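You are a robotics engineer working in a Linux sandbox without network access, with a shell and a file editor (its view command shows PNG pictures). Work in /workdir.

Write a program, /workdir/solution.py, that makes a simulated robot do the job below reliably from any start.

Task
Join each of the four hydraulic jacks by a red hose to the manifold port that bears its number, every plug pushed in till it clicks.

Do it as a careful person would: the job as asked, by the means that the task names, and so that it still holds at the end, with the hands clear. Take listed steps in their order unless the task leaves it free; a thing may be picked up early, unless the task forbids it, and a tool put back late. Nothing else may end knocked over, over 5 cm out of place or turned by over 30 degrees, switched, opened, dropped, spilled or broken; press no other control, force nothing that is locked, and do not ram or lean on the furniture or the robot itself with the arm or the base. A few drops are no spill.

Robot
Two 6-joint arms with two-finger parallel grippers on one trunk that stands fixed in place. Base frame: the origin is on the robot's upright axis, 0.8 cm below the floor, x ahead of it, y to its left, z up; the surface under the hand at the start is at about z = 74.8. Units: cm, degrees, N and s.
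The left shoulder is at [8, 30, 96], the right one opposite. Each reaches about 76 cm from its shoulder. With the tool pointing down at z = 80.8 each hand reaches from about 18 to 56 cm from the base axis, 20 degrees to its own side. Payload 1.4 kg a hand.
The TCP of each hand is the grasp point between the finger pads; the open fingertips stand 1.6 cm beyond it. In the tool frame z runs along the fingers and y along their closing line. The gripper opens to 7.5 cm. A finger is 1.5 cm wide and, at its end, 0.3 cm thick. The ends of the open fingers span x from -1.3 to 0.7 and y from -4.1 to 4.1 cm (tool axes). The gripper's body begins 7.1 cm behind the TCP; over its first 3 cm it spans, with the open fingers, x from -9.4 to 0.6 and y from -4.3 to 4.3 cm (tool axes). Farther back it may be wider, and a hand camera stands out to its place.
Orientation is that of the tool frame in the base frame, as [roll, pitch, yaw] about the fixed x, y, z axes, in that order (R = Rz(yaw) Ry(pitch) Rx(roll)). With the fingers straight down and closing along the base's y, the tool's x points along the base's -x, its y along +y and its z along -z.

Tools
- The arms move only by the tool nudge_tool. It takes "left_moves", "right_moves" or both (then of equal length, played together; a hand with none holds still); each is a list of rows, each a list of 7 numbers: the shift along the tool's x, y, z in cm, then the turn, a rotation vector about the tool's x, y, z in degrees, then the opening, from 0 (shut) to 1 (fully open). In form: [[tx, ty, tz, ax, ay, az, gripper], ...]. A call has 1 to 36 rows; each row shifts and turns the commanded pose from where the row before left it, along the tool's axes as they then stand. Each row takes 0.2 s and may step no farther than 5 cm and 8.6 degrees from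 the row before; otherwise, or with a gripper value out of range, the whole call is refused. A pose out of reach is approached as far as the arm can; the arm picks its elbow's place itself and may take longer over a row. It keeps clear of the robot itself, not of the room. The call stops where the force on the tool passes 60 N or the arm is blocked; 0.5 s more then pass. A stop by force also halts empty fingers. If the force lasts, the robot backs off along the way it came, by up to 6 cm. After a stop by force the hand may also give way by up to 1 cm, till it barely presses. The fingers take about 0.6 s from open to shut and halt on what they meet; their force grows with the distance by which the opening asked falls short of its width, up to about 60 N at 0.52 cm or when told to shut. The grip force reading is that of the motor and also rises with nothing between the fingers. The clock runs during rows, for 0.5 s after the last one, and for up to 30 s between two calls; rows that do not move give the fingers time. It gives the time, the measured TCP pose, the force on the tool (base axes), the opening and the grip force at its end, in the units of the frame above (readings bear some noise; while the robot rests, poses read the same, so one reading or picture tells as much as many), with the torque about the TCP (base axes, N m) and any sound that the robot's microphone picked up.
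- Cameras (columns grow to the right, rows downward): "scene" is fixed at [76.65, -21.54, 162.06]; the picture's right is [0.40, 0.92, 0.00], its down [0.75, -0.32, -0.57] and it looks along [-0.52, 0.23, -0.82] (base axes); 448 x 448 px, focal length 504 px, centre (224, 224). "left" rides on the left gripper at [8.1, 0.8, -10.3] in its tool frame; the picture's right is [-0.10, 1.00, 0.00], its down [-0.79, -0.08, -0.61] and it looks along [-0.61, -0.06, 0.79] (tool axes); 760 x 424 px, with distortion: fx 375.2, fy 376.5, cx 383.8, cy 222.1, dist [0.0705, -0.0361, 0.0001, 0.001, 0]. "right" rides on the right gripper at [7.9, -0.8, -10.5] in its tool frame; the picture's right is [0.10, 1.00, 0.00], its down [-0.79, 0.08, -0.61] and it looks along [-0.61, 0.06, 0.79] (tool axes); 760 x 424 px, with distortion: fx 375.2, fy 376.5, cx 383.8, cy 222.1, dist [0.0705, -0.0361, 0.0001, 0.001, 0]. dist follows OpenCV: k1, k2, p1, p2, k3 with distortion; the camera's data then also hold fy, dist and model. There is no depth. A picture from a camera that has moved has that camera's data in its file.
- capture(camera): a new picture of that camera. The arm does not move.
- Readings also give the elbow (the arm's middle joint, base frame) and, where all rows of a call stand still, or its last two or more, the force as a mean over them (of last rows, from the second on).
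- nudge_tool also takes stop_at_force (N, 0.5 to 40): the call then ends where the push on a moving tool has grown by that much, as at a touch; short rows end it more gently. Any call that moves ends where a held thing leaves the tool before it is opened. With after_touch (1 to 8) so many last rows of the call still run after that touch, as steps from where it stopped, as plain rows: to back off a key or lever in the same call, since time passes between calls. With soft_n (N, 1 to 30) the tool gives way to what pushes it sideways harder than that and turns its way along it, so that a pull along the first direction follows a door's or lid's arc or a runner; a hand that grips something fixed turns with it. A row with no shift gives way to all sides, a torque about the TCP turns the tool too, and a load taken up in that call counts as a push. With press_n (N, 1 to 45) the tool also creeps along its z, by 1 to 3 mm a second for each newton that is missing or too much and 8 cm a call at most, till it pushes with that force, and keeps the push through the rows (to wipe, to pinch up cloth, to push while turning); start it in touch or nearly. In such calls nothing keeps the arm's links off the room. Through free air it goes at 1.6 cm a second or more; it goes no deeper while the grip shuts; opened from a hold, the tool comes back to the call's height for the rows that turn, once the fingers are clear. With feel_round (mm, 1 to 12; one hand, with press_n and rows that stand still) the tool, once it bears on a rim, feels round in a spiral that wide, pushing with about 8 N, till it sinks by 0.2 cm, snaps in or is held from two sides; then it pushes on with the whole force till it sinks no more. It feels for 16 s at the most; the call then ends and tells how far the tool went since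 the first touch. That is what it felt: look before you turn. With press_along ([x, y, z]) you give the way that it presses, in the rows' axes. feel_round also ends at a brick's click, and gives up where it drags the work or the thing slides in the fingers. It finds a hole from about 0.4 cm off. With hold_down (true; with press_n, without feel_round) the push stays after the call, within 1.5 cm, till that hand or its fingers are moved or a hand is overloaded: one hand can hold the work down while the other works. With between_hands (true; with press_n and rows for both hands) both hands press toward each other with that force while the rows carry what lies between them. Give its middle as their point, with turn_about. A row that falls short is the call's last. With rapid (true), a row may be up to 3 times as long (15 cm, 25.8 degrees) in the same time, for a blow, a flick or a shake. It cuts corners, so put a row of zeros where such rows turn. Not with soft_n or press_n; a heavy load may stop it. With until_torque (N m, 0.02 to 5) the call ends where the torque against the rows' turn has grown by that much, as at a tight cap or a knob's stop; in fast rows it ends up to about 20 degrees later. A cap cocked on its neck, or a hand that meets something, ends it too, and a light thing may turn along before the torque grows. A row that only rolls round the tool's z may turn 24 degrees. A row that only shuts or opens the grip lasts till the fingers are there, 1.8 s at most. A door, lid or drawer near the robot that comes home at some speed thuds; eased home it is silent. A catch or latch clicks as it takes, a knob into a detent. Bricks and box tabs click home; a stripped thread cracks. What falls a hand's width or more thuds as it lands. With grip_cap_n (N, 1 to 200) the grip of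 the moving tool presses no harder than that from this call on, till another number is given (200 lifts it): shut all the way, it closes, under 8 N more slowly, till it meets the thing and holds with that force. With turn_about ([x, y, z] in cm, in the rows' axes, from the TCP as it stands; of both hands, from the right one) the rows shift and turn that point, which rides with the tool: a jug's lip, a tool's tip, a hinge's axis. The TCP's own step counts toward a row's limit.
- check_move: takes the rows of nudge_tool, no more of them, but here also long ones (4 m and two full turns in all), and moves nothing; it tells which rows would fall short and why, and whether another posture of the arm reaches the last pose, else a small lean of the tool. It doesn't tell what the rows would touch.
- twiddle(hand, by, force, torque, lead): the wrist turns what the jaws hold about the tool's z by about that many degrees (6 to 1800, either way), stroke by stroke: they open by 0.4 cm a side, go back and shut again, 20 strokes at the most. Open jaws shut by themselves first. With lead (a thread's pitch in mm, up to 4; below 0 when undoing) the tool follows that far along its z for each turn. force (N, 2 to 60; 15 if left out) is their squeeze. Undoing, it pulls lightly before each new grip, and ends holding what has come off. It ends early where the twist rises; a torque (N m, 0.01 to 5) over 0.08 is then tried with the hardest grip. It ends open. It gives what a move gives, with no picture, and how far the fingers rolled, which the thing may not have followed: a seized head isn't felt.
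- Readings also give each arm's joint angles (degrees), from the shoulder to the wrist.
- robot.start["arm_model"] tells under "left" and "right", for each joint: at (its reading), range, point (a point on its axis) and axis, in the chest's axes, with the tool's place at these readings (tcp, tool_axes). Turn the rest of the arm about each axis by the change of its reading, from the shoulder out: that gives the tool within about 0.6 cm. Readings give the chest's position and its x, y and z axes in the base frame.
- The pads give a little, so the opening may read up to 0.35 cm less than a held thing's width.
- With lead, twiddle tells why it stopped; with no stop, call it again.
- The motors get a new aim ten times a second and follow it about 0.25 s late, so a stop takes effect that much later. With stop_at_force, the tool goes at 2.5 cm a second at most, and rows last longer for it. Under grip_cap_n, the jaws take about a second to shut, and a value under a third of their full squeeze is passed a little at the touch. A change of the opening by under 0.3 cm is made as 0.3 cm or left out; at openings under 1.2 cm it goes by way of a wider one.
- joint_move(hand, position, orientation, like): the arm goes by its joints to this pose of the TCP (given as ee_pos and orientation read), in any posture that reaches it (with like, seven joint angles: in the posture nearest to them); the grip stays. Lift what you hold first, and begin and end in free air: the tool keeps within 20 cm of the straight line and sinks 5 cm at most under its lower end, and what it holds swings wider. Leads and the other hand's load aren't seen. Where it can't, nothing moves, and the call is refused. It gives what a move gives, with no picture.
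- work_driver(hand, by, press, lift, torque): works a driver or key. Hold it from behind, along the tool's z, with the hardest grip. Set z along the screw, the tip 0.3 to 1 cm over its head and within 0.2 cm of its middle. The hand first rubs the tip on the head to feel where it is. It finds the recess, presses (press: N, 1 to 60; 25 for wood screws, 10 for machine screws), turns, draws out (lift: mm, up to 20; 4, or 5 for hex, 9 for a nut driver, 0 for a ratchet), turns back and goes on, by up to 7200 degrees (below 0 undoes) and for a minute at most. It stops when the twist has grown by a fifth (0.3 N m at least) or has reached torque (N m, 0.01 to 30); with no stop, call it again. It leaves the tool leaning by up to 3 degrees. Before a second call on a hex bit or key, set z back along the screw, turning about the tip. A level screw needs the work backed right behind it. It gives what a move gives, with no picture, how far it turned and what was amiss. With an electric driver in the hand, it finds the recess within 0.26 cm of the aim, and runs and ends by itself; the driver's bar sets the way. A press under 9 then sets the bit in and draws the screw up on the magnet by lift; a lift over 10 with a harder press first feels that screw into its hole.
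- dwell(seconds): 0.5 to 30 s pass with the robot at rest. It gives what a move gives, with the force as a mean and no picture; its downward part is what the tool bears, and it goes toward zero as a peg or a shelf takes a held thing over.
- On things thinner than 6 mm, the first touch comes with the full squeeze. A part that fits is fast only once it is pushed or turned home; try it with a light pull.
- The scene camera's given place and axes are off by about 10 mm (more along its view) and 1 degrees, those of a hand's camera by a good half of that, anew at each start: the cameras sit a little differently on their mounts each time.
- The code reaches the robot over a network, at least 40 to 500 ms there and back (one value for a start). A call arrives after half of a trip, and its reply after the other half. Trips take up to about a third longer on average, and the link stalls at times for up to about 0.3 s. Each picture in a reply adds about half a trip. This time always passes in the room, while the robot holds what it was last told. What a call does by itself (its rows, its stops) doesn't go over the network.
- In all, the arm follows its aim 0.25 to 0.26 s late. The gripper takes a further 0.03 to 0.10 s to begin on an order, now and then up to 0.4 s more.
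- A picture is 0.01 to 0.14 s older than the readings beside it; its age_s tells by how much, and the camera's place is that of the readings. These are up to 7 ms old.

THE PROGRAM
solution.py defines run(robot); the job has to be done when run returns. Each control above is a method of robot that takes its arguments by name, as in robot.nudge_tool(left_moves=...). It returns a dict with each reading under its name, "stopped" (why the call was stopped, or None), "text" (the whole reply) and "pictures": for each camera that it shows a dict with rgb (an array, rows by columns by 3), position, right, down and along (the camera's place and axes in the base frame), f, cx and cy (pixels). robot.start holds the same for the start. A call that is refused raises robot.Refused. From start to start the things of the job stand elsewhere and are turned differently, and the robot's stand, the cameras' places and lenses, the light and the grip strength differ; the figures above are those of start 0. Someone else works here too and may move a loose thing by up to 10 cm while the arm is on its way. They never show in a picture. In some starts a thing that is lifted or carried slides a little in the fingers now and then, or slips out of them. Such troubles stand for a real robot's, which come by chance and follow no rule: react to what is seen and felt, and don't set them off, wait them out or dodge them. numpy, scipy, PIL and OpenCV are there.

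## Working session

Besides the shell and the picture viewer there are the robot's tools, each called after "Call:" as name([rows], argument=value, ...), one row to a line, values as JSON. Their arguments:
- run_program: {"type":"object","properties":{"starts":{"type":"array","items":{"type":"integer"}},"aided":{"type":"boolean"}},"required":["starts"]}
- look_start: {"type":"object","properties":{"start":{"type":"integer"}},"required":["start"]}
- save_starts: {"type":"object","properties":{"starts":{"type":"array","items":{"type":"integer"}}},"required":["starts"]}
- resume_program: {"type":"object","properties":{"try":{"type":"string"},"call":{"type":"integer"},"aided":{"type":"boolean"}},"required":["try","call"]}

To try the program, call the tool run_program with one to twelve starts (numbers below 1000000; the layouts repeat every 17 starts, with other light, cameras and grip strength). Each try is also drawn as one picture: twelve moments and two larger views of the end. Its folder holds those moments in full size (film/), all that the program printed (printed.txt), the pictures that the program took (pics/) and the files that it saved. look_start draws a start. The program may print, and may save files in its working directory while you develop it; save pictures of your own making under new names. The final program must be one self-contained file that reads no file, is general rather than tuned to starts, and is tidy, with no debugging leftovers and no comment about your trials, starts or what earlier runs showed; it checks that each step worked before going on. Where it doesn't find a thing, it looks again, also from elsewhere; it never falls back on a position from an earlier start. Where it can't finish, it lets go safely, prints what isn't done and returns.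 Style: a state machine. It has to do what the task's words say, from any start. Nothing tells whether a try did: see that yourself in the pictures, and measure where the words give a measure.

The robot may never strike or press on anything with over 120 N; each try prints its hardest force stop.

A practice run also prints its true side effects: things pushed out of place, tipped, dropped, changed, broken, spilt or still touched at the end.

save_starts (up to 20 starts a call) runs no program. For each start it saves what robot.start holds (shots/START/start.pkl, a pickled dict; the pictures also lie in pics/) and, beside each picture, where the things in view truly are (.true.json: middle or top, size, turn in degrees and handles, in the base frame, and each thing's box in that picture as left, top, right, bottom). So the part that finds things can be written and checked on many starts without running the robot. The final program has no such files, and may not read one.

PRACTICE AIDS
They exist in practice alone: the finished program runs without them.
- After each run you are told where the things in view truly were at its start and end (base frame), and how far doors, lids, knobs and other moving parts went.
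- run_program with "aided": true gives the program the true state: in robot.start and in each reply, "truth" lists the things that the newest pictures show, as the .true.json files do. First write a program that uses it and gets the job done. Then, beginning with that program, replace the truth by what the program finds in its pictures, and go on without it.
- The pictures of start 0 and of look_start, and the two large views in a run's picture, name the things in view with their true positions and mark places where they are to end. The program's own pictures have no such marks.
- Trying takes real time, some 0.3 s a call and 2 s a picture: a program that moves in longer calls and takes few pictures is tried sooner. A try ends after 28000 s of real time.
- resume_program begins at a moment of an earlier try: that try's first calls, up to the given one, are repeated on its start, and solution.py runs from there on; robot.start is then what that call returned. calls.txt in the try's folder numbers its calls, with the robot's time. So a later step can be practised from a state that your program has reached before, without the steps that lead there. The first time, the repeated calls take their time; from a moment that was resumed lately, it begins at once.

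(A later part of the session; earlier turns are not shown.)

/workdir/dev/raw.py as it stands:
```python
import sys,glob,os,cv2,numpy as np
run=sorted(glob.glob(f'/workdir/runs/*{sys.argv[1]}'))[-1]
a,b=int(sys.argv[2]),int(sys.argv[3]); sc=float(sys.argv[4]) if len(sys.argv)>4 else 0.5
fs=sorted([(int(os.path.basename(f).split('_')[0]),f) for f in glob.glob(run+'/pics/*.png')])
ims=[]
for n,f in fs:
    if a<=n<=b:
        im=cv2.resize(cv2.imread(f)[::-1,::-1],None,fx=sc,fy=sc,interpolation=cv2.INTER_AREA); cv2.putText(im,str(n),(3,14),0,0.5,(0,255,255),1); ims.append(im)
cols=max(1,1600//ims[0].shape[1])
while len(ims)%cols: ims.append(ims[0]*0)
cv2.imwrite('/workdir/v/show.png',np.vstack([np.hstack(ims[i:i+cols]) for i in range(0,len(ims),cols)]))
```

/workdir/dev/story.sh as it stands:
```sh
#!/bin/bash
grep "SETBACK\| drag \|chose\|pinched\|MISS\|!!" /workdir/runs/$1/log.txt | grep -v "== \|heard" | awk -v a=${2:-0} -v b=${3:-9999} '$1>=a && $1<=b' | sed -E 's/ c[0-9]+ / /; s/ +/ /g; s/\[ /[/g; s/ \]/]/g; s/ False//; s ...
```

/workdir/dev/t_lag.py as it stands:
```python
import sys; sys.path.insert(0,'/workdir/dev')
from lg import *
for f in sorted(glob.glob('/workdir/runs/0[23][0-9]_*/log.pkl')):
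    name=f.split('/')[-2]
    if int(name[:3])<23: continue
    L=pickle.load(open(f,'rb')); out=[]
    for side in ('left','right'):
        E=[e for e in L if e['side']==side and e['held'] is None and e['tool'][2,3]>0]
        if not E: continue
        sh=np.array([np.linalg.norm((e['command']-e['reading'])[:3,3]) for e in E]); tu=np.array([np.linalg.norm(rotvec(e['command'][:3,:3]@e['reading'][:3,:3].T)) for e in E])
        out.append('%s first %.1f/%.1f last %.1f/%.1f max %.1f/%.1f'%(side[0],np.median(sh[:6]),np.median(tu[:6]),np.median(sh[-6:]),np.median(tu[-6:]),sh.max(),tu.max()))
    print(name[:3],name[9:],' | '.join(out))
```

Call:
run_program(starts=[153,170,187,204,221,154,171,188,125,142,126,129])

```text
start 153: the program ran to its end; ended at 826 s after 497 calls; force stops 0; side effects: none; picture: runs/032_start153/film.png
truly, at the start (base frame, cm): red hydraulic hose middle [30.1, 24.3, 75.4]; hose plug middle [41.9, 24.1, 75.8], turned -74.0 degrees; hose plug middle [40.6, 29.7, 75.8], turned -80.0 degrees; red hydraulic hose middle [34.3, 7.8, 75.4]; hose plug middle [45.2, 3.1, 75.8], turned -99.0 degrees; hose plug middle [46.2, 10.1, 75.8], turned -93.0 degrees; red hydraulic hose middle [28.7, -2.7, 75.5]; hose plug middle [39.4, -0.6, 75.9], turned 110.0 degrees; hose plug middle [39.7, -4.8, 75.8], turned 72.0 degrees; red hydraulic hose middle [28.0, -16.9, 76.9]; hose plug middle [38.3, -15.7, 75.8], turned 108.0 degrees; hose plug middle [37.4, -23.4, 75.8], turned 65.0 degrees; top plate middle [40.5, 41.0, 75.9], turned -88.0 degrees; gear wheel middle [24.8, 46.0, 75.5], turned -68.0 degrees; filter candle middle [30.8, 53.4, 82.0], turned -88.0 degrees; candle holder middle [33.5, 56.3, 76.0], turned -88.0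 degrees
truly, at the end (base frame, cm): red hydraulic hose middle [37.5, 14.6, 78.7]; hose plug middle [48.0, 3.6, 79.6], turned -90.0 degrees; hose plug middle [47.3, 26.2, 79.6], turned -87.0 degrees; red hydraulic hose middle [36.4, 12.3, 77.9]; hose plug middle [47.9, 8.1, 79.6], turned -88.0 degrees; hose plug middle [47.5, 17.2, 79.6], turned -89.0 degrees; red hydraulic hose middle [37.2, -10.5, 78.4]; hose plug middle [48.6, -14.8, 79.6], turned 93.0 degrees; hose plug middle [48.3, -5.7, 79.6], turned 92.0 degrees; red hydraulic hose middle [38.7, -12.8, 79.9]; hose plug middle [48.8, -23.7, 79.6], turned 90.0 degrees; hose plug middle [48.1, -1.1, 79.6], turned 94.0 degrees; filter candle middle [30.8, 53.4, 82.0], turned -88.0 degrees; gear wheel middle [24.8, 46.0, 75.5], turned -68.0 degrees; filter candle middle [36.4, 53.6, 82.0], turned -88.0 degrees; top plate middle [40.5, 41.0, 75.9], turned -88.0 degrees
All four jacks are joined to their ports.
826 2:28 0:28 3:28 1:28 7:28 5:28 4:28 6:19 views 162 real 1277 cpu 123

start 170: the program ran to its end; ended at 677 s after 484 calls; force stops 0; side effects: none; picture: runs/032_start170/film.png
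truly, at the start (base frame, cm): red hydraulic hose middle [30.1, 24.3, 75.4]; hose plug middle [41.9, 24.1, 75.8], turned -74.0 degrees; hose plug middle [40.6, 29.7, 75.8], turned -80.0 degrees; red hydraulic hose middle [34.3, 7.8, 75.4]; hose plug middle [45.2, 3.1, 75.8], turned -99.0 degrees; hose plug middle [46.2, 10.1, 75.8], turned -93.0 degrees; red hydraulic hose middle [28.8, -3.0, 75.5]; hose plug middle [39.4, -0.8, 75.9], turned 110.0 degrees; hose plug middle [39.8, -5.8, 75.8], turned 69.0 degrees; red hydraulic hose middle [27.8, -16.2, 76.9]; hose plug middle [38.2, -15.6, 75.8], turned 104.0 degrees; hose plug middle [37.2, -22.8, 75.8], turned 65.0 degrees; top plate middle [40.5, 41.0, 75.9], turned -88.0 degrees; gear wheel middle [24.8, 46.0, 75.5], turned -68.0 degrees; filter candle middle [30.8, 53.4, 82.0], turned -88.0 degrees; candle holder middle [33.5, 56.3, 76.0], turned -88.0 degrees
truly, at the end (base frame, cm): red hydraulic hose middle [37.5, 14.5, 78.8]; hose plug middle [48.0, 3.6, 79.6], turned -89.0 degrees; hose plug middle [47.3, 26.2, 79.6], turned -87.0 degrees; red hydraulic hose middle [36.4, 12.3, 77.9]; hose plug middle [47.8, 8.1, 79.6], turned -88.0 degrees; hose plug middle [47.5, 17.2, 79.6], turned -88.0 degrees; red hydraulic hose middle [37.0, -10.7, 79.2]; hose plug middle [48.6, -14.8, 79.7], turned 92.0 degrees; hose plug middle [48.2, -5.7, 79.6], turned 92.0 degrees; red hydraulic hose middle [38.8, -12.8, 79.4]; hose plug middle [48.9, -23.7, 79.6], turned 90.0 degrees; hose plug middle [48.1, -1.2, 79.6], turned 93.0 degrees; filter candle middle [30.8, 53.4, 82.0], turned -88.0 degrees; gear wheel middle [24.8, 46.0, 75.5], turned -68.0 degrees; filter candle middle [36.4, 53.6, 82.0], turned -88.0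 degrees; top plate middle [40.5, 41.0, 75.9], turned -88.0 degrees
All four jacks are joined to their ports.
677 2:28 0:19 3:33+33 1:34 4:28 7:34 5:19 6:19 views 161 real 1131 cpu 124

start 187: the program ran to its end; ended at 609 s after 508 calls; force stops 0; side effects: none; picture: runs/032_start187/film.png
truly, at the start (base frame, cm): red hydraulic hose middle [30.1, 24.4, 75.4]; hose plug middle [41.9, 24.1, 75.8], turned -75.0 degrees; hose plug middle [40.6, 29.7, 75.8], turned -81.0 degrees; red hydraulic hose middle [34.3, 7.8, 75.4]; hose plug middle [45.2, 3.1, 75.8], turned -99.0 degrees; hose plug middle [46.2, 10.1, 75.8], turned -93.0 degrees; red hydraulic hose middle [28.6, -2.8, 75.5]; hose plug middle [39.4, -0.6, 75.9], turned 110.0 degrees; hose plug middle [39.7, -4.7, 75.8], turned 73.0 degrees; red hydraulic hose middle [29.5, -12.5, 75.9]; hose plug middle [40.3, -13.9, 76.0], turned -107.0 degrees; hose plug middle [38.7, -20.7, 75.8], turned -131.0 degrees; top plate middle [40.5, 41.0, 75.9], turned -88.0 degrees; gear wheel middle [24.8, 46.0, 75.5], turned -68.0 degrees; filter candle middle [30.8, 53.4, 82.0], turned -88.0 degrees; candle holder middle [33.5, 56.3, 76.0], turned -88.0 degrees
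truly, at the end (base frame, cm): red hydraulic hose middle [37.5, 14.6, 78.7]; hose plug middle [48.0, 3.6, 79.6], turned -89.0 degrees; hose plug middle [47.3, 26.2, 79.6], turned -87.0 degrees; red hydraulic hose middle [36.5, 12.0, 77.7]; hose plug middle [47.8, 8.1, 79.6], turned -88.0 degrees; hose plug middle [47.5, 17.2, 79.6], turned -88.0 degrees; red hydraulic hose middle [37.2, -10.2, 78.0]; hose plug middle [48.6, -14.8, 79.6], turned 92.0 degrees; hose plug middle [48.3, -5.7, 79.6], turned 92.0 degrees; red hydraulic hose middle [38.6, -12.9, 78.8]; hose plug middle [48.1, -1.1, 79.6], turned -87.0 degrees; hose plug middle [48.9, -23.7, 79.6], turned -90.0 degrees; filter candle middle [30.8, 53.4, 82.0], turned -88.0 degrees; gear wheel middle [24.8, 46.0, 75.5], turned -68.0 degrees; filter candle middle [36.4, 53.6, 82.0], turned -88.0 degrees; top plate middle [40.5, 41.0, 75.9], turned -88.0 degrees
82 SETBACK the plug slipped out of the fingers
419 MISS 4
All four jacks are joined to their ports.
609 2:28 0:15 7:34 5:28 4:19m 6:19 3:28 1:28 views 170 real 1062 cpu 99

start 204: the program ran to its end; ended at 598 s after 480 calls; force stops 0; side effects: none; picture: runs/032_start204/film.png
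truly, at the start (base frame, cm): red hydraulic hose middle [30.1, 24.3, 75.4]; hose plug middle [42.0, 24.1, 75.8], turned -74.0 degrees; hose plug middle [40.6, 29.7, 75.8], turned -80.0 degrees; red hydraulic hose middle [34.3, 7.8, 75.4]; hose plug middle [45.2, 3.1, 75.8], turned -99.0 degrees; hose plug middle [46.2, 10.1, 75.8], turned -93.0 degrees; red hydraulic hose middle [28.8, -2.9, 75.5]; hose plug middle [39.5, -0.5, 75.9], turned 111.0 degrees; hose plug middle [39.9, -4.6, 75.8], turned 74.0 degrees; red hydraulic hose middle [29.5, -12.7, 75.9]; hose plug middle [40.5, -13.9, 76.0], turned -106.0 degrees; hose plug middle [38.7, -21.0, 75.8], turned -132.0 degrees; top plate middle [40.5, 41.0, 75.9], turned -88.0 degrees; gear wheel middle [24.8, 46.0, 75.5], turned -68.0 degrees; filter candle middle [30.8, 53.4, 82.0], turned -88.0 degrees; candle holder middle [33.5, 56.3, 76.0], turned -88.0 degrees
truly, at the end (base frame, cm): red hydraulic hose middle [37.5, 14.5, 78.6]; hose plug middle [48.0, 3.6, 79.6], turned -89.0 degrees; hose plug middle [47.2, 26.1, 79.6], turned -87.0 degrees; red hydraulic hose middle [36.4, 12.3, 77.9]; hose plug middle [47.8, 8.1, 79.6], turned -88.0 degrees; hose plug middle [47.6, 17.2, 79.6], turned -88.0 degrees; red hydraulic hose middle [37.2, -10.2, 78.1]; hose plug middle [48.6, -14.8, 79.6], turned 92.0 degrees; hose plug middle [48.3, -5.7, 79.6], turned 92.0 degrees; red hydraulic hose middle [38.6, -12.9, 78.9]; hose plug middle [48.2, -1.1, 79.6], turned -88.0 degrees; hose plug middle [48.9, -23.7, 79.6], turned -90.0 degrees; filter candle middle [30.8, 53.4, 82.0], turned -88.0 degrees; gear wheel middle [24.8, 46.0, 75.5], turned -68.0 degrees; filter candle middle [36.4, 53.6, 82.0], turned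 -88.0 degrees; top plate middle [40.5, 41.0, 75.9], turned -88.0 degrees
All four jacks are joined to their ports.
598 2:28 0:28 3:28 1:34 7:34 5:28 4:28 6:34 views 160 real 1037 cpu 96

start 221: the program ran to its end; ended at 635 s after 535 calls; force stops 0; side effects: none; picture: runs/032_start221/film.png
truly, at the start (base frame, cm): red hydraulic hose middle [30.1, 24.3, 75.4]; hose plug middle [41.9, 24.1, 75.8], turned -74.0 degrees; hose plug middle [40.6, 29.7, 75.8], turned -81.0 degrees; red hydraulic hose middle [34.3, 7.8, 75.4]; hose plug middle [45.2, 3.1, 75.8], turned -99.0 degrees; hose plug middle [46.2, 10.1, 75.8], turned -93.0 degrees; hose plug middle [39.7, -5.6, 75.8], turned 70.0 degrees; red hydraulic hose middle [27.9, -16.1, 77.0]; hose plug middle [38.4, -15.5, 75.8], turned 104.0 degrees; hose plug middle [37.1, -22.8, 75.8], turned 65.0 degrees; top plate middle [40.5, 41.0, 75.9], turned -88.0 degrees; gear wheel middle [24.8, 46.0, 75.5], turned -68.0 degrees; candle holder middle [33.5, 56.3, 76.0], turned -88.0 degrees
truly, at the end (base frame, cm): red hydraulic hose middle [37.5, 14.5, 78.8]; hose plug middle [48.0, 3.6, 79.6], turned -89.0 degrees; hose plug middle [47.3, 26.2, 79.6], turned -87.0 degrees; red hydraulic hose middle [36.4, 12.3, 77.9]; hose plug middle [47.8, 8.1, 79.6], turned -89.0 degrees; hose plug middle [47.5, 17.2, 79.6], turned -88.0 degrees; red hydraulic hose middle [37.1, -10.7, 78.9]; hose plug middle [48.6, -14.8, 79.6], turned 92.0 degrees; hose plug middle [48.3, -5.7, 79.7], turned 93.0 degrees; red hydraulic hose middle [38.8, -12.7, 79.3]; hose plug middle [48.9, -23.7, 79.6], turned 90.0 degrees; hose plug middle [48.2, -1.1, 79.6], turned 92.0 degrees; gear wheel middle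 [24.8, 46.0, 75.5], turned -68.0 degrees; top plate middle [40.5, 41.0, 75.9], turned -88.0 degrees
237 MISS 3
All four jacks are joined to their ports.
635 2:28 0:28 3:28m 1:34 7:28 4:28 6:28 5:19 views 180 real 1167 cpu 131

start 154: the program ran to its end; ended at 787 s after 572 calls; force stops 0; side effects: none; picture: runs/032_start154/film.png
truly, at the start (base frame, cm): red hydraulic hose middle [25.5, 26.3, 77.0]; hose plug middle [36.8, 28.3, 76.1], turned -55.0 degrees; hose plug middle [35.8, 31.1, 75.8], turned -75.0 degrees; red hydraulic hose middle [34.4, 19.1, 75.8]; hose plug middle [45.5, 14.5, 75.8], turned -99.0 degrees; hose plug middle [43.6, 17.4, 76.1], turned -118.0 degrees; red hydraulic hose middle [37.3, -0.9, 75.4]; hose plug middle [46.7, 6.4, 75.8], turned -67.0 degrees; hose plug middle [49.1, 0.8, 75.8], turned -67.0 degrees; red hydraulic hose middle [35.8, -25.5, 75.4]; hose plug middle [44.5, -17.3, 75.8], turned -61.0 degrees; hose plug middle [47.4, -22.6, 75.8], turned -61.0 degrees; top plate middle [40.6, 41.6, 76.0], turned -83.0 degrees; gear wheel middle [24.6, 45.2, 75.6], turned -63.0 degrees; filter candle middle [29.9, 53.1, 82.0], turned -83.0 degrees; candle holder middle [32.3, 56.2, 76.1], turned -83.0 degrees
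truly, at the end (base frame, cm): red hydraulic hose middle [40.1, 14.7, 78.3]; hose plug middle [51.3, 4.9, 79.7], turned -85.0 degrees; hose plug middle [48.6, 27.4, 79.6], turned -83.0 degrees; red hydraulic hose middle [39.6, 13.6, 77.6]; hose plug middle [50.8, 9.5, 79.7], turned -83.0 degrees; hose plug middle [49.6, 18.5, 79.7], turned -83.0 degrees; red hydraulic hose middle [41.9, -10.1, 77.9]; hose plug middle [52.5, -4.3, 79.7], turned -83.0 degrees; hose plug middle [53.6, -13.3, 79.7], turned -83.0 degrees; red hydraulic hose middle [43.3, -12.3, 78.7]; hose plug middle [51.9, 0.3, 79.7], turned -82.0 degrees; hose plug middle [54.6, -22.2, 79.7], turned -84.0 degrees; filter candle middle [29.9, 53.1, 82.0], turned -83.0 degrees; gear wheel middle [24.6, 45.2, 75.6], turned -63.0 degrees; filter candle middle [35.4, 53.7, 82.0], turned -83.0 degrees; filter candle middle [29.2, 58.6, 82.0], turned -83.0 degrees
288 SETBACK the plug was not held well
447 SETBACK a plug does not stay where it is laid
474 SETBACK a plug stays hemmed in
611 SETBACK a plug stays hemmed in
655 MISS 3
All four jacks are joined to their ports.
787 5:19 7:19 0:19 4:15 6:15 3:15m 1:11 2:28 views 183 real 1319 cpu 139

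start 171: the program ran to its end; ended at 605 s after 475 calls; force stops 0; side effects: none; picture: runs/032_start171/film.png
truly, at the start (base frame, cm): red hydraulic hose middle [25.5, 26.3, 77.0]; hose plug middle [36.8, 28.5, 76.1], turned -54.0 degrees; hose plug middle [35.9, 31.1, 75.8], turned -75.0 degrees; red hydraulic hose middle [34.4, 19.3, 75.9]; hose plug middle [45.6, 14.9, 75.8], turned -98.0 degrees; hose plug middle [43.6, 17.8, 76.2], turned -118.0 degrees; red hydraulic hose middle [37.4, -0.9, 75.4]; hose plug middle [46.7, 6.4, 75.8], turned -67.0 degrees; hose plug middle [49.2, 0.8, 75.8], turned -67.0 degrees; red hydraulic hose middle [35.8, -25.5, 75.4]; hose plug middle [44.5, -17.3, 75.8], turned -61.0 degrees; hose plug middle [47.4, -22.6, 75.8], turned -61.0 degrees; top plate middle [40.6, 41.6, 76.0], turned -83.0 degrees; gear wheel middle [24.6, 45.2, 75.6], turned -63.0 degrees
truly, at the end (base frame, cm): red hydraulic hose middle [40.1, 14.7, 78.5]; hose plug middle [51.4, 4.9, 79.7], turned -84.0 degrees; hose plug middle [48.6, 27.4, 79.7], turned -82.0 degrees; red hydraulic hose middle [39.6, 13.5, 77.7]; hose plug middle [50.8, 9.4, 79.7], turned -83.0 degrees; hose plug middle [49.7, 18.5, 79.7], turned -83.0 degrees; red hydraulic hose middle [41.9, -10.1, 77.9]; hose plug middle [52.5, -4.3, 79.6], turned -83.0 degrees; hose plug middle [53.6, -13.3, 79.7], turned -83.0 degrees; red hydraulic hose middle [43.3, -12.3, 78.7]; hose plug middle [51.9, 0.3, 79.7], turned -82.0 degrees; hose plug middle [54.6, -22.2, 79.7], turned -85.0 degrees; gear wheel middle [24.6, 45.2, 75.6], turned -63.0 degrees; top plate middle [40.6, 41.6, 76.0], turned -83.0 degrees
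All four jacks are joined to their ports.
605 5:34 7:28 4:28 6:28 0:34 3:28 1:34 2:28 views 157 real 1016 cpu 114

start 188: the program ran to its end; ended at 713 s after 557 calls; force stops 0; side effects: none; picture: runs/032_start188/film.png
truly, at the start (base frame, cm): red hydraulic hose middle [25.3, 26.2, 77.0]; hose plug middle [36.8, 26.5, 76.1], turned -62.0 degrees; hose plug middle [35.9, 30.9, 75.8], turned -76.0 degrees; red hydraulic hose middle [34.0, 19.7, 75.9]; hose plug middle [45.5, 16.0, 75.8], turned -93.0 degrees; hose plug middle [43.1, 18.7, 76.2], turned -116.0 degrees; red hydraulic hose middle [37.2, -1.0, 75.4]; hose plug middle [46.3, 6.1, 75.8], turned -70.0 degrees; hose plug middle [49.3, 0.8, 75.8], turned -67.0 degrees; red hydraulic hose middle [35.8, -25.5, 75.4]; hose plug middle [44.5, -17.3, 75.8], turned -61.0 degrees; hose plug middle [47.4, -22.6, 75.8], turned -61.0 degrees; top plate middle [40.6, 41.6, 76.0], turned -83.0 degrees; filter candle middle [35.4, 53.7, 82.0], turned -83.0 degrees; gear wheel middle [24.6, 45.2, 75.6], turned -63.0 degrees; filter candle middle [29.9, 53.1, 82.0], turned -83.0 degrees
truly, at the end (base frame, cm): red hydraulic hose middle [39.9, 14.9, 78.9]; hose plug middle [51.4, 4.9, 79.7], turned -84.0 degrees; hose plug middle [48.6, 27.4, 79.7], turned -82.0 degrees; red hydraulic hose middle [39.2, 13.4, 78.1]; hose plug middle [50.8, 9.4, 79.7], turned -83.0 degrees; hose plug middle [49.7, 18.5, 79.7], turned -83.0 degrees; red hydraulic hose middle [41.8, -9.9, 78.3]; hose plug middle [52.5, -4.3, 79.7], turned -83.0 degrees; hose plug middle [53.6, -13.3, 79.7], turned -84.0 degrees; red hydraulic hose middle [43.3, -12.3, 78.4]; hose plug middle [51.9, 0.3, 79.7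], turned -82.0 degrees; hose plug middle [54.5, -22.2, 79.7], turned -85.0 degrees; filter candle middle [29.9, 53.1, 82.0], turned -83.0 degrees; gear wheel middle [24.6, 45.2, 75.6], turned -63.0 degrees; filter candle middle [35.4, 53.7, 82.0], turned -83.0 degrees; filter candle middle [29.2, 58.6, 82.0], turned -83.0 degrees
All four jacks are joined to their ports.
713 7:28 4:28 5:33+33 6:28 0:34 3:28 1:28 2:28 views 176 real 1195 cpu 134

start 125: the program ran to its end; ended at 739 s after 484 calls; force stops 0; side effects: none; picture: runs/032_start125/film.png
truly, at the start (base frame, cm): red hydraulic hose middle [29.9, 27.3, 74.4]; hose plug middle [41.6, 32.1, 74.8], turned -53.0 degrees; hose plug middle [33.0, 39.7, 74.8], turned -29.0 degrees; red hydraulic hose middle [27.2, 8.4, 74.7]; hose plug middle [36.7, 13.5, 74.9], turned -26.0 degrees; hose plug middle [34.9, 17.0, 74.8], turned -56.0 degrees; red hydraulic hose middle [27.2, -3.1, 74.5]; hose plug middle [38.1, -0.7, 74.8], turned 110.0 degrees; hose plug middle [38.1, -4.7, 75.0], turned 72.0 degrees; red hydraulic hose middle [31.5, -12.2, 74.4]; hose plug middle [43.4, -11.7, 74.8], turned -102.0 degrees; hose plug middle [42.1, -17.5, 74.8], turned -102.0 degrees; top plate middle [39.5, 51.3, 74.9], turned -88.0 degrees; gear wheel middle [23.8, 56.4, 74.5], turned -68.0 degrees; filter candle middle [29.8, 63.7, 81.0], turned -88.0 degrees; filter candle middle [35.4, 63.9, 81.0], turned -88.0 degrees
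truly, at the end (base frame, cm): red hydraulic hose middle [36.5, 24.9, 77.6]; hose plug middle [47.0, 13.9, 78.6], turned -89.0 degrees; hose plug middle [46.3, 36.5, 78.6], turned -87.0 degrees; red hydraulic hose middle [35.7, 23.3, 76.9]; hose plug middle [46.8, 18.4, 78.6], turned -88.0 degrees; hose plug middle [46.5, 27.5, 78.7], turned -88.0 degrees; red hydraulic hose middle [36.0, -0.1, 77.3]; hose plug middle [47.5, -4.4, 78.6], turned 92.0 degrees; hose plug middle [47.1, 4.6, 78.6], turned 92.0 degrees; red hydraulic hose middle [37.3, -2.5, 78.2]; hose plug middle [47.1, 9.2, 78.6], turned -87.0 degrees; hose plug middle [47.7, -13.4, 78.6], turned -90.0 degrees; gear wheel middle [23.8, 56.4, 74.5], turned -68.0 degrees; filter candle middle [29.8, 63.7, 81.0], turned -88.0 degrees; top plate middle [39.5, 51.3, 74.9], turned -88.0 degrees; filter candle middle [35.4, 63.9, 81.0], turned -88.0 degrees
483 SETBACK a plug stays hemmed in
All four jacks are joined to their ports.
738 0:28 2:34 3:28 1:34 7:19 5:28 4:28 6:34 views 155 real 1156 cpu 110

start 142: the program ran to its end; ended at 740 s after 518 calls; force stops 0; side effects: none; picture: runs/032_start142/film.png
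truly, at the start (base frame, cm): red hydraulic hose middle [29.9, 27.3, 74.4]; hose plug middle [41.6, 32.1, 74.8], turned -52.0 degrees; hose plug middle [33.0, 39.7, 74.8], turned -29.0 degrees; red hydraulic hose middle [27.7, 9.4, 74.5]; hose plug middle [36.5, 15.4, 74.9], turned -20.0 degrees; hose plug middle [35.2, 18.2, 74.8], turned -54.0 degrees; red hydraulic hose middle [28.0, 1.6, 74.8]; hose plug middle [39.3, 0.5, 74.8], turned -109.0 degrees; hose plug middle [38.9, -1.9, 74.8], turned -95.0 degrees; red hydraulic hose middle [31.5, -12.2, 74.4]; hose plug middle [43.4, -11.7, 74.8], turned -102.0 degrees; hose plug middle [42.1, -17.5, 74.8], turned -102.0 degrees; top plate middle [39.5, 51.3, 74.9], turned -88.0 degrees; filter candle middle [29.8, 63.7, 81.0], turned -88.0 degrees; filter candle middle [35.4, 63.9, 81.0], turned -88.0 degrees; filter candle middle [35.2, 69.5, 81.0], turned -88.0 degrees
truly, at the end (base frame, cm): red hydraulic hose middle [36.5, 24.8, 77.6]; hose plug middle [47.0, 13.9, 78.6], turned -89.0 degrees; hose plug middle [46.2, 36.5, 78.6], turned -87.0 degrees; red hydraulic hose middle [35.7, 23.4, 76.9]; hose plug middle [46.8, 18.4, 78.6], turned -88.0 degrees; hose plug middle [46.5, 27.6, 78.7], turned -89.0 degrees; red hydraulic hose middle [36.1, -0.3, 77.0]; hose plug middle [47.2, 4.6, 78.6], turned -88.0 degrees; hose plug middle [47.4, -4.4, 78.6], turned -88.0 degrees; red hydraulic hose middle [37.4, -2.4, 77.7]; hose plug middle [47.1, 9.2, 78.6], turned -87.0 degrees; hose plug middle [47.8, -13.4, 78.6], turned -90.0 degrees; top plate middle [39.5, 51.3, 74.9], turned -88.0 degrees
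252 MISS 4
286 MISS 4
All four jacks are joined to their ports.
740 7:34 4:28mm 0:28 2:19 3:28 1:19 6:28 5:19 views 190 real 1171 cpu 101

start 126: the program ran to its end; ended at 820 s after 544 calls; force stops 0; side effects: none; picture: runs/032_start126/film.png
truly, at the start (base frame, cm): red hydraulic hose middle [37.3, 5.1, 76.3]; hose plug middle [46.5, 12.2, 76.0], turned -34.0 degrees; hose plug middle [41.6, 16.4, 75.9], turned -35.0 degrees; red hydraulic hose middle [33.7, 3.8, 75.4]; hose plug middle [43.3, -3.2, 75.9], turned -112.0 degrees; hose plug middle [45.5, 2.4, 75.9], turned -112.0 degrees; red hydraulic hose middle [29.4, -8.7, 75.4]; hose plug middle [41.0, -8.3, 75.9], turned -112.0 degrees; hose plug middle [40.1, -14.0, 75.9], turned -99.0 degrees; red hydraulic hose middle [32.2, -27.8, 75.4]; hose plug middle [44.1, -28.0, 75.9], turned -105.0 degrees; hose plug middle [42.5, -33.8, 75.9], turned -105.0 degrees; top plate middle [46.8, 36.4, 76.0], turned -93.0 degrees; gear wheel middle [31.6, 42.6, 75.6], turned -73.0 degrees; filter candle middle [38.1, 49.5, 82.0], turned -93.0 degrees; filter candle middle [43.7, 49.2, 82.0], turned -93.0 degrees
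truly, at the end (base frame, cm): red hydraulic hose middle [41.6, 10.0, 78.7]; hose plug middle [51.1, -1.5, 79.7], turned -94.0 degrees; hose plug middle [52.2, 21.0, 79.7], turned -92.0 degrees; red hydraulic hose middle [40.4, 8.2, 77.7]; hose plug middle [51.4, 3.0, 79.7], turned -94.0 degrees; hose plug middle [51.8, 12.1, 79.7], turned -93.0 degrees; red hydraulic hose middle [39.2, -14.9, 78.0]; hose plug middle [50.7, -10.8, 79.7], turned -93.0 degrees; hose plug middle [50.2, -19.8, 79.7], turned -94.0 degrees; red hydraulic hose middle [40.3, -17.1, 78.7]; hose plug middle [50.9, -6.2, 79.7], turned -92.0 degrees; hose plug middle [49.8, -28.8, 79.7], turned -94.0 degrees; gear wheel middle [31.6, 42.6, 75.6], turned -73.0 degrees; filter candle middle [38.1, 49.5, 82.0], turned -93.0 degrees; filter candle middle [43.7, 49.2, 82.0], turned -93.0 degrees; filter candle middle [38.4, 55.1, 82.0], turned -93.0 degrees
586 SETBACK the plug slipped out of the fingers
641 MISS 3
All four jacks are joined to their ports.
820 5:28 7:28 4:28 6:28 0:19 3:28m 1:28 2:34 views 190 real 1264 cpu 106

start 129: the program ran to its end; ended at 489 s after 438 calls; force stops 0; side effects: none; picture: runs/032_start129/film.png
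truly, at the start (base frame, cm): red hydraulic hose middle [28.0, 30.4, 74.2]; hose plug middle [39.3, 33.9, 74.7], turned -58.0 degrees; hose plug middle [36.1, 39.0, 74.7], turned -58.0 degrees; red hydraulic hose middle [26.5, 12.0, 74.2]; hose plug middle [38.3, 12.4, 74.7], turned -69.0 degrees; hose plug middle [37.0, 17.2, 74.7], turned -80.0 degrees; red hydraulic hose middle [27.1, 1.9, 74.2]; hose plug middle [36.7, 8.7, 74.7], turned -69.0 degrees; hose plug middle [38.9, 3.1, 74.7], turned -69.0 degrees; red hydraulic hose middle [29.2, -21.1, 74.2]; hose plug middle [32.6, -8.3, 74.7], turned -32.0 degrees; hose plug middle [42.2, -18.9, 74.7], turned -62.0 degrees; top plate middle [35.1, 54.7, 74.8], turned -82.0 degrees
truly, at the end (base frame, cm): red hydraulic hose middle [34.7, 28.1, 77.6]; hose plug middle [46.3, 18.2, 78.5], turned -83.0 degrees; hose plug middle [43.3, 40.7, 78.5], turned -82.0 degrees; red hydraulic hose middle [33.9, 25.8, 76.7]; hose plug middle [45.6, 22.7, 78.5], turned -82.0 degrees; hose plug middle [44.4, 31.8, 78.5], turned -82.0 degrees; red hydraulic hose middle [36.8, 3.1, 76.8]; hose plug middle [47.4, 9.1, 78.5], turned -83.0 degrees; hose plug middle [48.7, 0.0, 78.5], turned -83.0 degrees; red hydraulic hose middle [38.4, 1.0, 77.6]; hose plug middle [46.8, 13.6, 78.5], turned -81.0 degrees; hose plug middle [49.8, -8.8, 78.5], turned -84.0 degrees; top plate middle [35.1, 54.7, 74.8], turned -82.0 degrees
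All four jacks are joined to their ports.
489 0:28 2:34 3:28 1:34 7:19 5:28 4:34 6:28 views 152 real 877 cpu 84
```

```bash
cd /workdir && mkdir -p old/parts_032 && cp parts/*.py old/parts_032/; sed -i 's/<23: continue/<int(sys.argv[1]): continue/' dev/t_lag.py; python dev/t_lag.py 32 | cut -c1-100; python dev/top.py 029_start112 list; bash dev/story.sh 032_start154 | sed -E 's/\(0, 30, 0\) //; s/([0-9])\.[0-9]+/\1/g' | awk '{printf "%s; ",$0}'
```

```text
032 125 l first 0.2/0.5 last 0.2/0.4 max 0.5/0.8 | r first 0.2/0.3 last 0.4/0.2 max 0.9/0.8
032 126 l first 0.7/0.7 last 0.3/0.4 max 0.8/0.8 | r first 0.2/0.3 last 0.2/0.4 max 0.8/0.7
032 129 l first 0.5/0.4 last 0.2/0.4 max 0.9/1.1 | r first 0.2/0.3 last 0.5/0.7 max 1.1/0.9
032 142 l first 0.2/0.4 last 0.2/0.4 max 0.5/0.7 | r first 0.1/0.3 last 0.3/0.3 max 0.9/1.0
032 153 l first 0.4/0.6 last 0.2/0.4 max 0.8/0.9 | r first 0.2/0.3 last 0.5/0.7 max 1.0/1.0
032 154 l first 0.6/0.7 last 0.4/0.5 max 0.8/1.0 | r first 0.2/0.3 last 0.2/0.5 max 0.6/0.7
032 170 l first 0.5/0.8 last 0.3/0.5 max 0.8/1.1 | r first 0.2/0.4 last 0.3/0.4 max 0.7/0.8
032 171 l first 0.2/0.3 last 0.2/0.6 max 0.9/1.0 | r first 0.1/0.3 last 0.3/0.5 max 0.8/1.0
032 187 l first 0.5/0.6 last 0.2/0.5 max 0.8/1.1 | r first 0.1/0.2 last 0.3/0.3 max 1.0/0.8
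032 188 l first 0.3/0.5 last 0.2/0.5 max 0.9/1.1 | r first 0.2/0.3 last 0.2/0.4 max 0.6/0.7
032 204 l first 0.2/0.5 last 0.2/0.3 max 0.9/0.9 | r first 0.2/0.3 last 0.3/0.5 max 0.8/1.3
032 221 l first 0.5/0.4 last 0.3/0.4 max 0.7/0.9 | r first 0.2/0.2 last 0.4/0.8 max 1.1/1.1
Sl0(0s) wr0(0s) Sr3(3s) wr15(14s) Sl26(27s) wl37(40s) Sl47(53s) Sr53(71s) wl60(82s) Sl78(112s) wl84(118s) Sl139(178s) wr146(184s) Sr184(242s) Sl190(250s) wr197(266s) Sr213(283s) Sl218(286s) wl224(290s) Sl266(345s) Sr272(350s) wl278(356s) Sl346(441s) wl352(454s) Sl365(477s) wl370(483s) Sl382(505s) wl388(512s) Sl398(528s) wl404(536s) Sl419(560s) wr426(565s) Sr440(577s) Sl446(585s) wl451(597s) Sl488(631s) wr495(647s) Sr532(682s) Sl537(691s) wl542(694s) Sl579(734s) wl584(738s) Sl623(798s) wl629(810s) Sl639(822s) wl644(833s) Sl660(861s) wl665(870s) Sl675(882s) wl680(891s) Sl691(905s) wl696(916s) Sl712(938s) wl717(946s) Sl727(960s) wl732(968s) Sl743(982s) wl748(995s) Sl763(1014s) wl768(1022s) Sl779(1037s) wl784(1044s) Sl794(1059s) wl799(1066s) Sl815(1087s) wl820(1094s) Sl838(1119s) wl843(1123s) Sl858(1137s) wl863(1141s) Sl887(0s) wl893(0s)
 59 v9 chose [-4 -1 -3] 17 for 6 0 [-8. -11] ;  107 v13 chose [-10 -0 -3] 28 for 5 0 ;  172 v28 chose [-8 -24 -3] 25 for 7 0 ;  235 v44 chose [-6 -16 -3] 25 for 4 2 ;  288 v56 SB the plug was not held well;  301 v58 chose [-12 27 -3] 9 for 3 (0, 30, 1) 2 [-5. 20.] ;  337 v61 chose [-9 30 -3] 34 for 0 0 ;  387 v75 chose [-1 21. -3] -1 for 3 (0, 30, 3) 0 ;  420 v78 chose [-1 18 -3] -8 for 3 (0, 30, 1) 5 ;  447 v80 SB a plug does not stay where it is laid;  451 v81 chose [-1 18 -3] -8 for 3 124 ;  451 v81 drag left [-4 19] 172 plug [-1 18] to [-2 21] 9 1;  469 v83 pinched 1;  474 v83 SB a plug stays hemmed in;  479 v84 chose [-2 -19. -3] 6 for 4 0 ;  535 v102 chose [-2 -14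 -3] -11 for 6 0 ;  580 v116 chose [-1 21 -3] -10 for 3 136 ;  587 v116 drag left [-5 21] -170 plug [-1 21] to [-3 16] -15 9;  606 v119 pinched 1;  611 v119 SB a plug stays hemmed in;  616 v120 chose [-1 17 -3] -15 for 3 (0, 36, 0) 6 ;  655 v135 MISS 3;  688 v151 chose [-7 14 -3] -43 for 1 6 ;  728 v163 chose [-2 6 -3] -16 for 2 (0, 36, 0) 0 ; 
```

```bash
cd /workdir && python dev/top.py 029_start112 5 50 47 78 139 266 346 365 382 398 419 488 579 623 639 660 675 712 763 815 838 858
```

```text
(no output)
```

View /workdir/v/show.png

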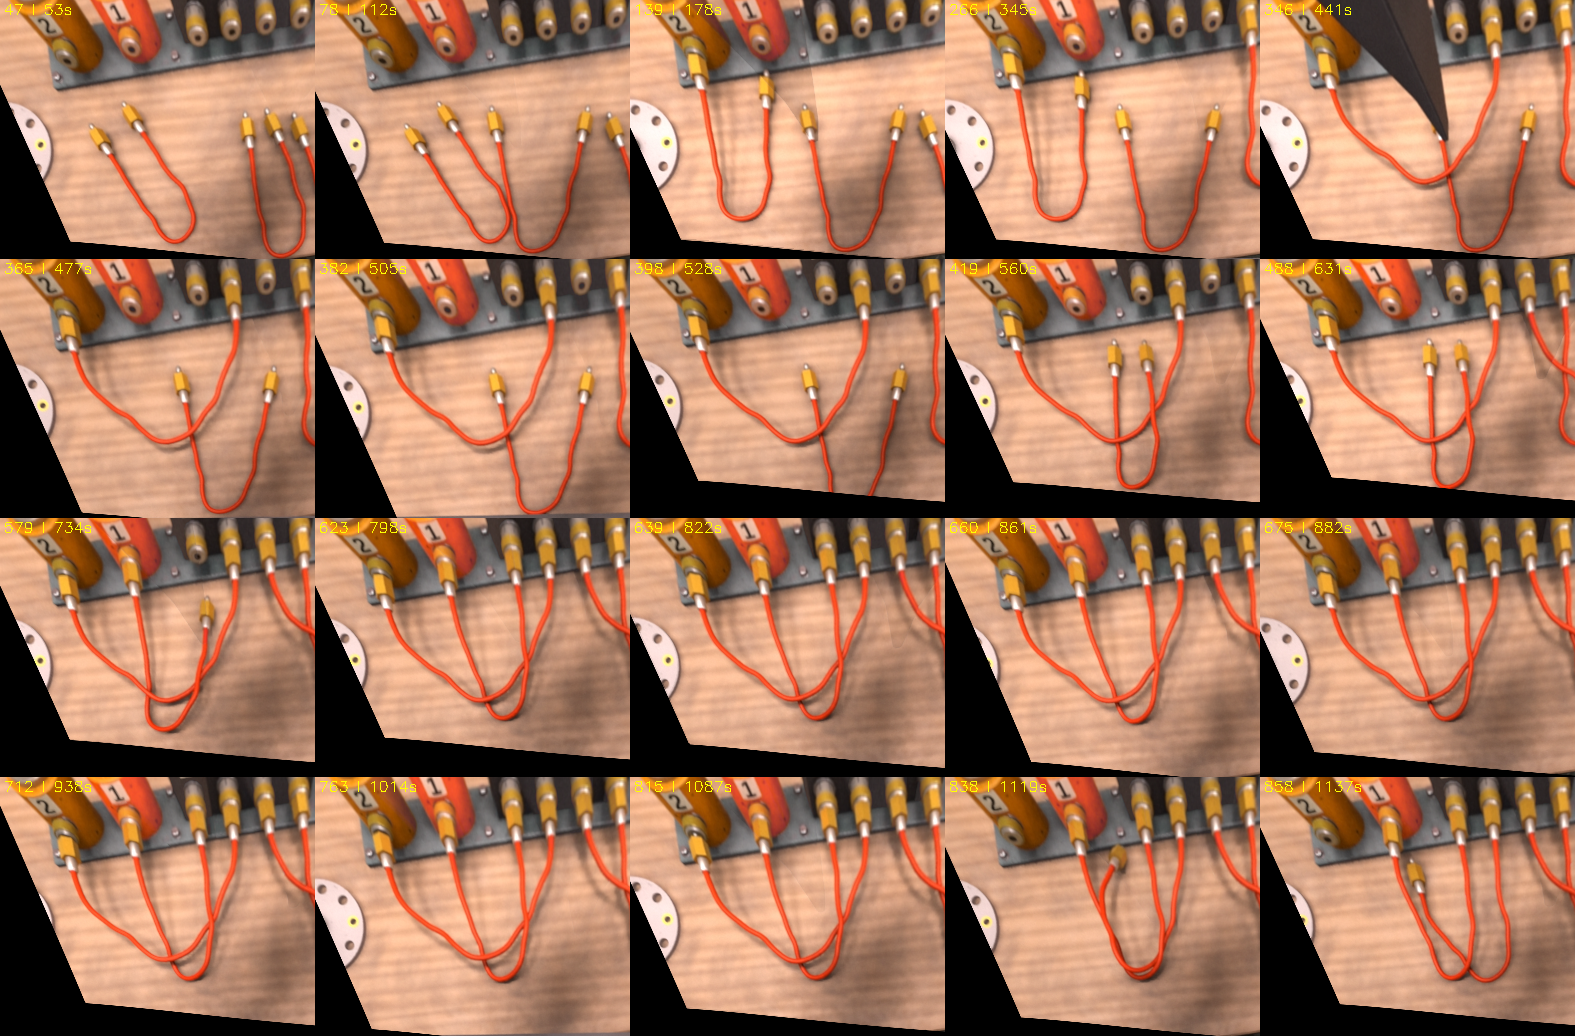

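```bash
cd /workdir && python dev/raw.py 029_start112 612 700 0.42
```

```text
(no output)
```

View /workdir/v/show.png

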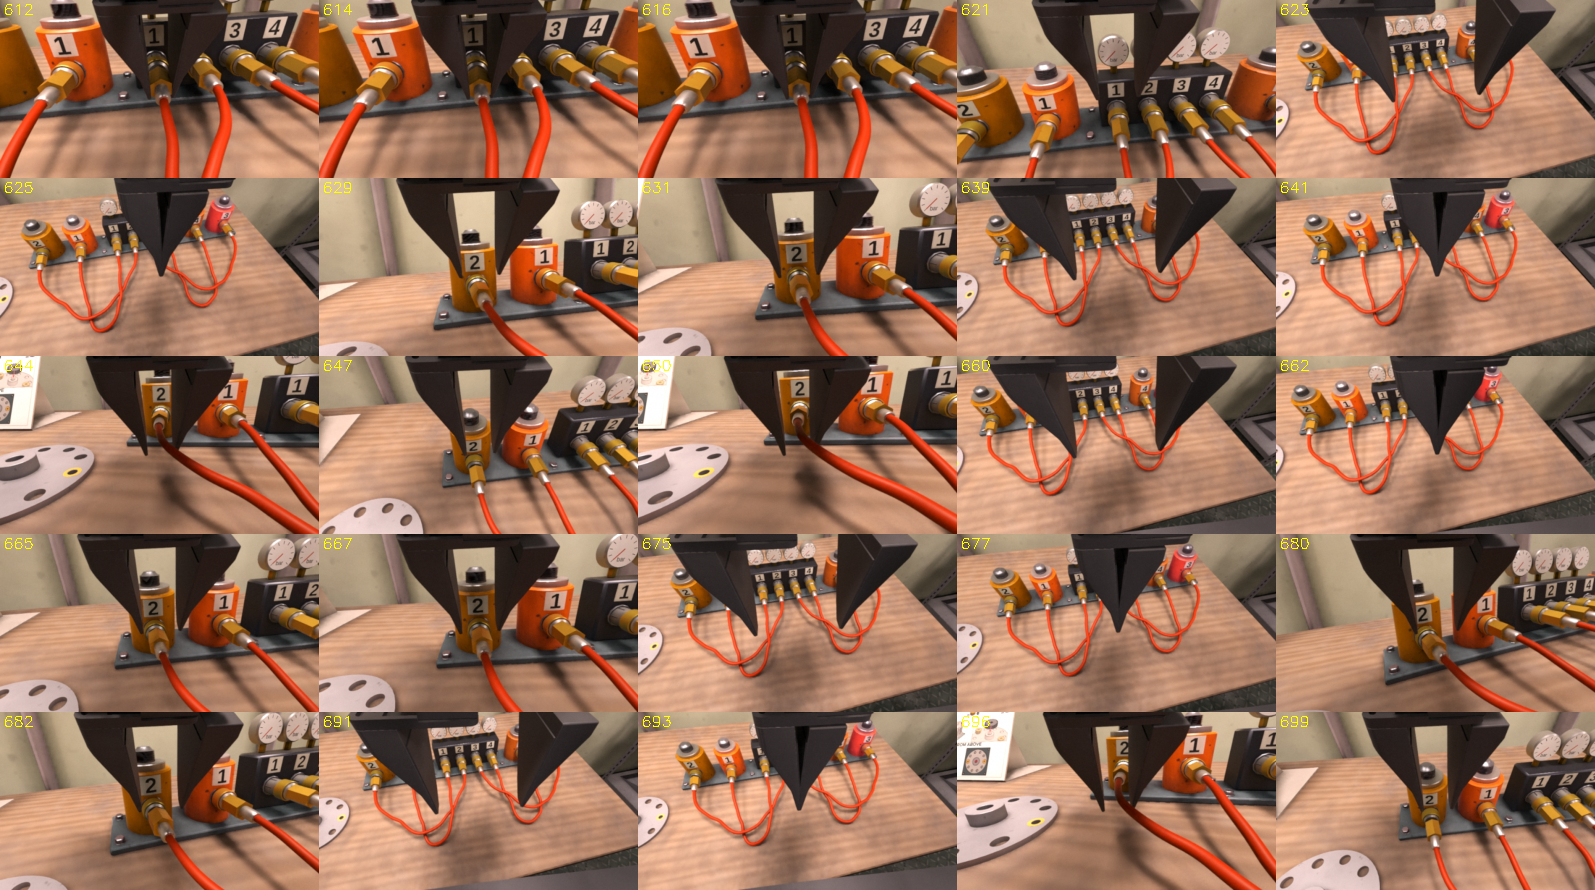

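Call:
save_starts(starts=[112])

```text
shots/112: start.pkl, pics/000_scene.true.json, pics/000_right.true.json, pics/000_left.true.json
```

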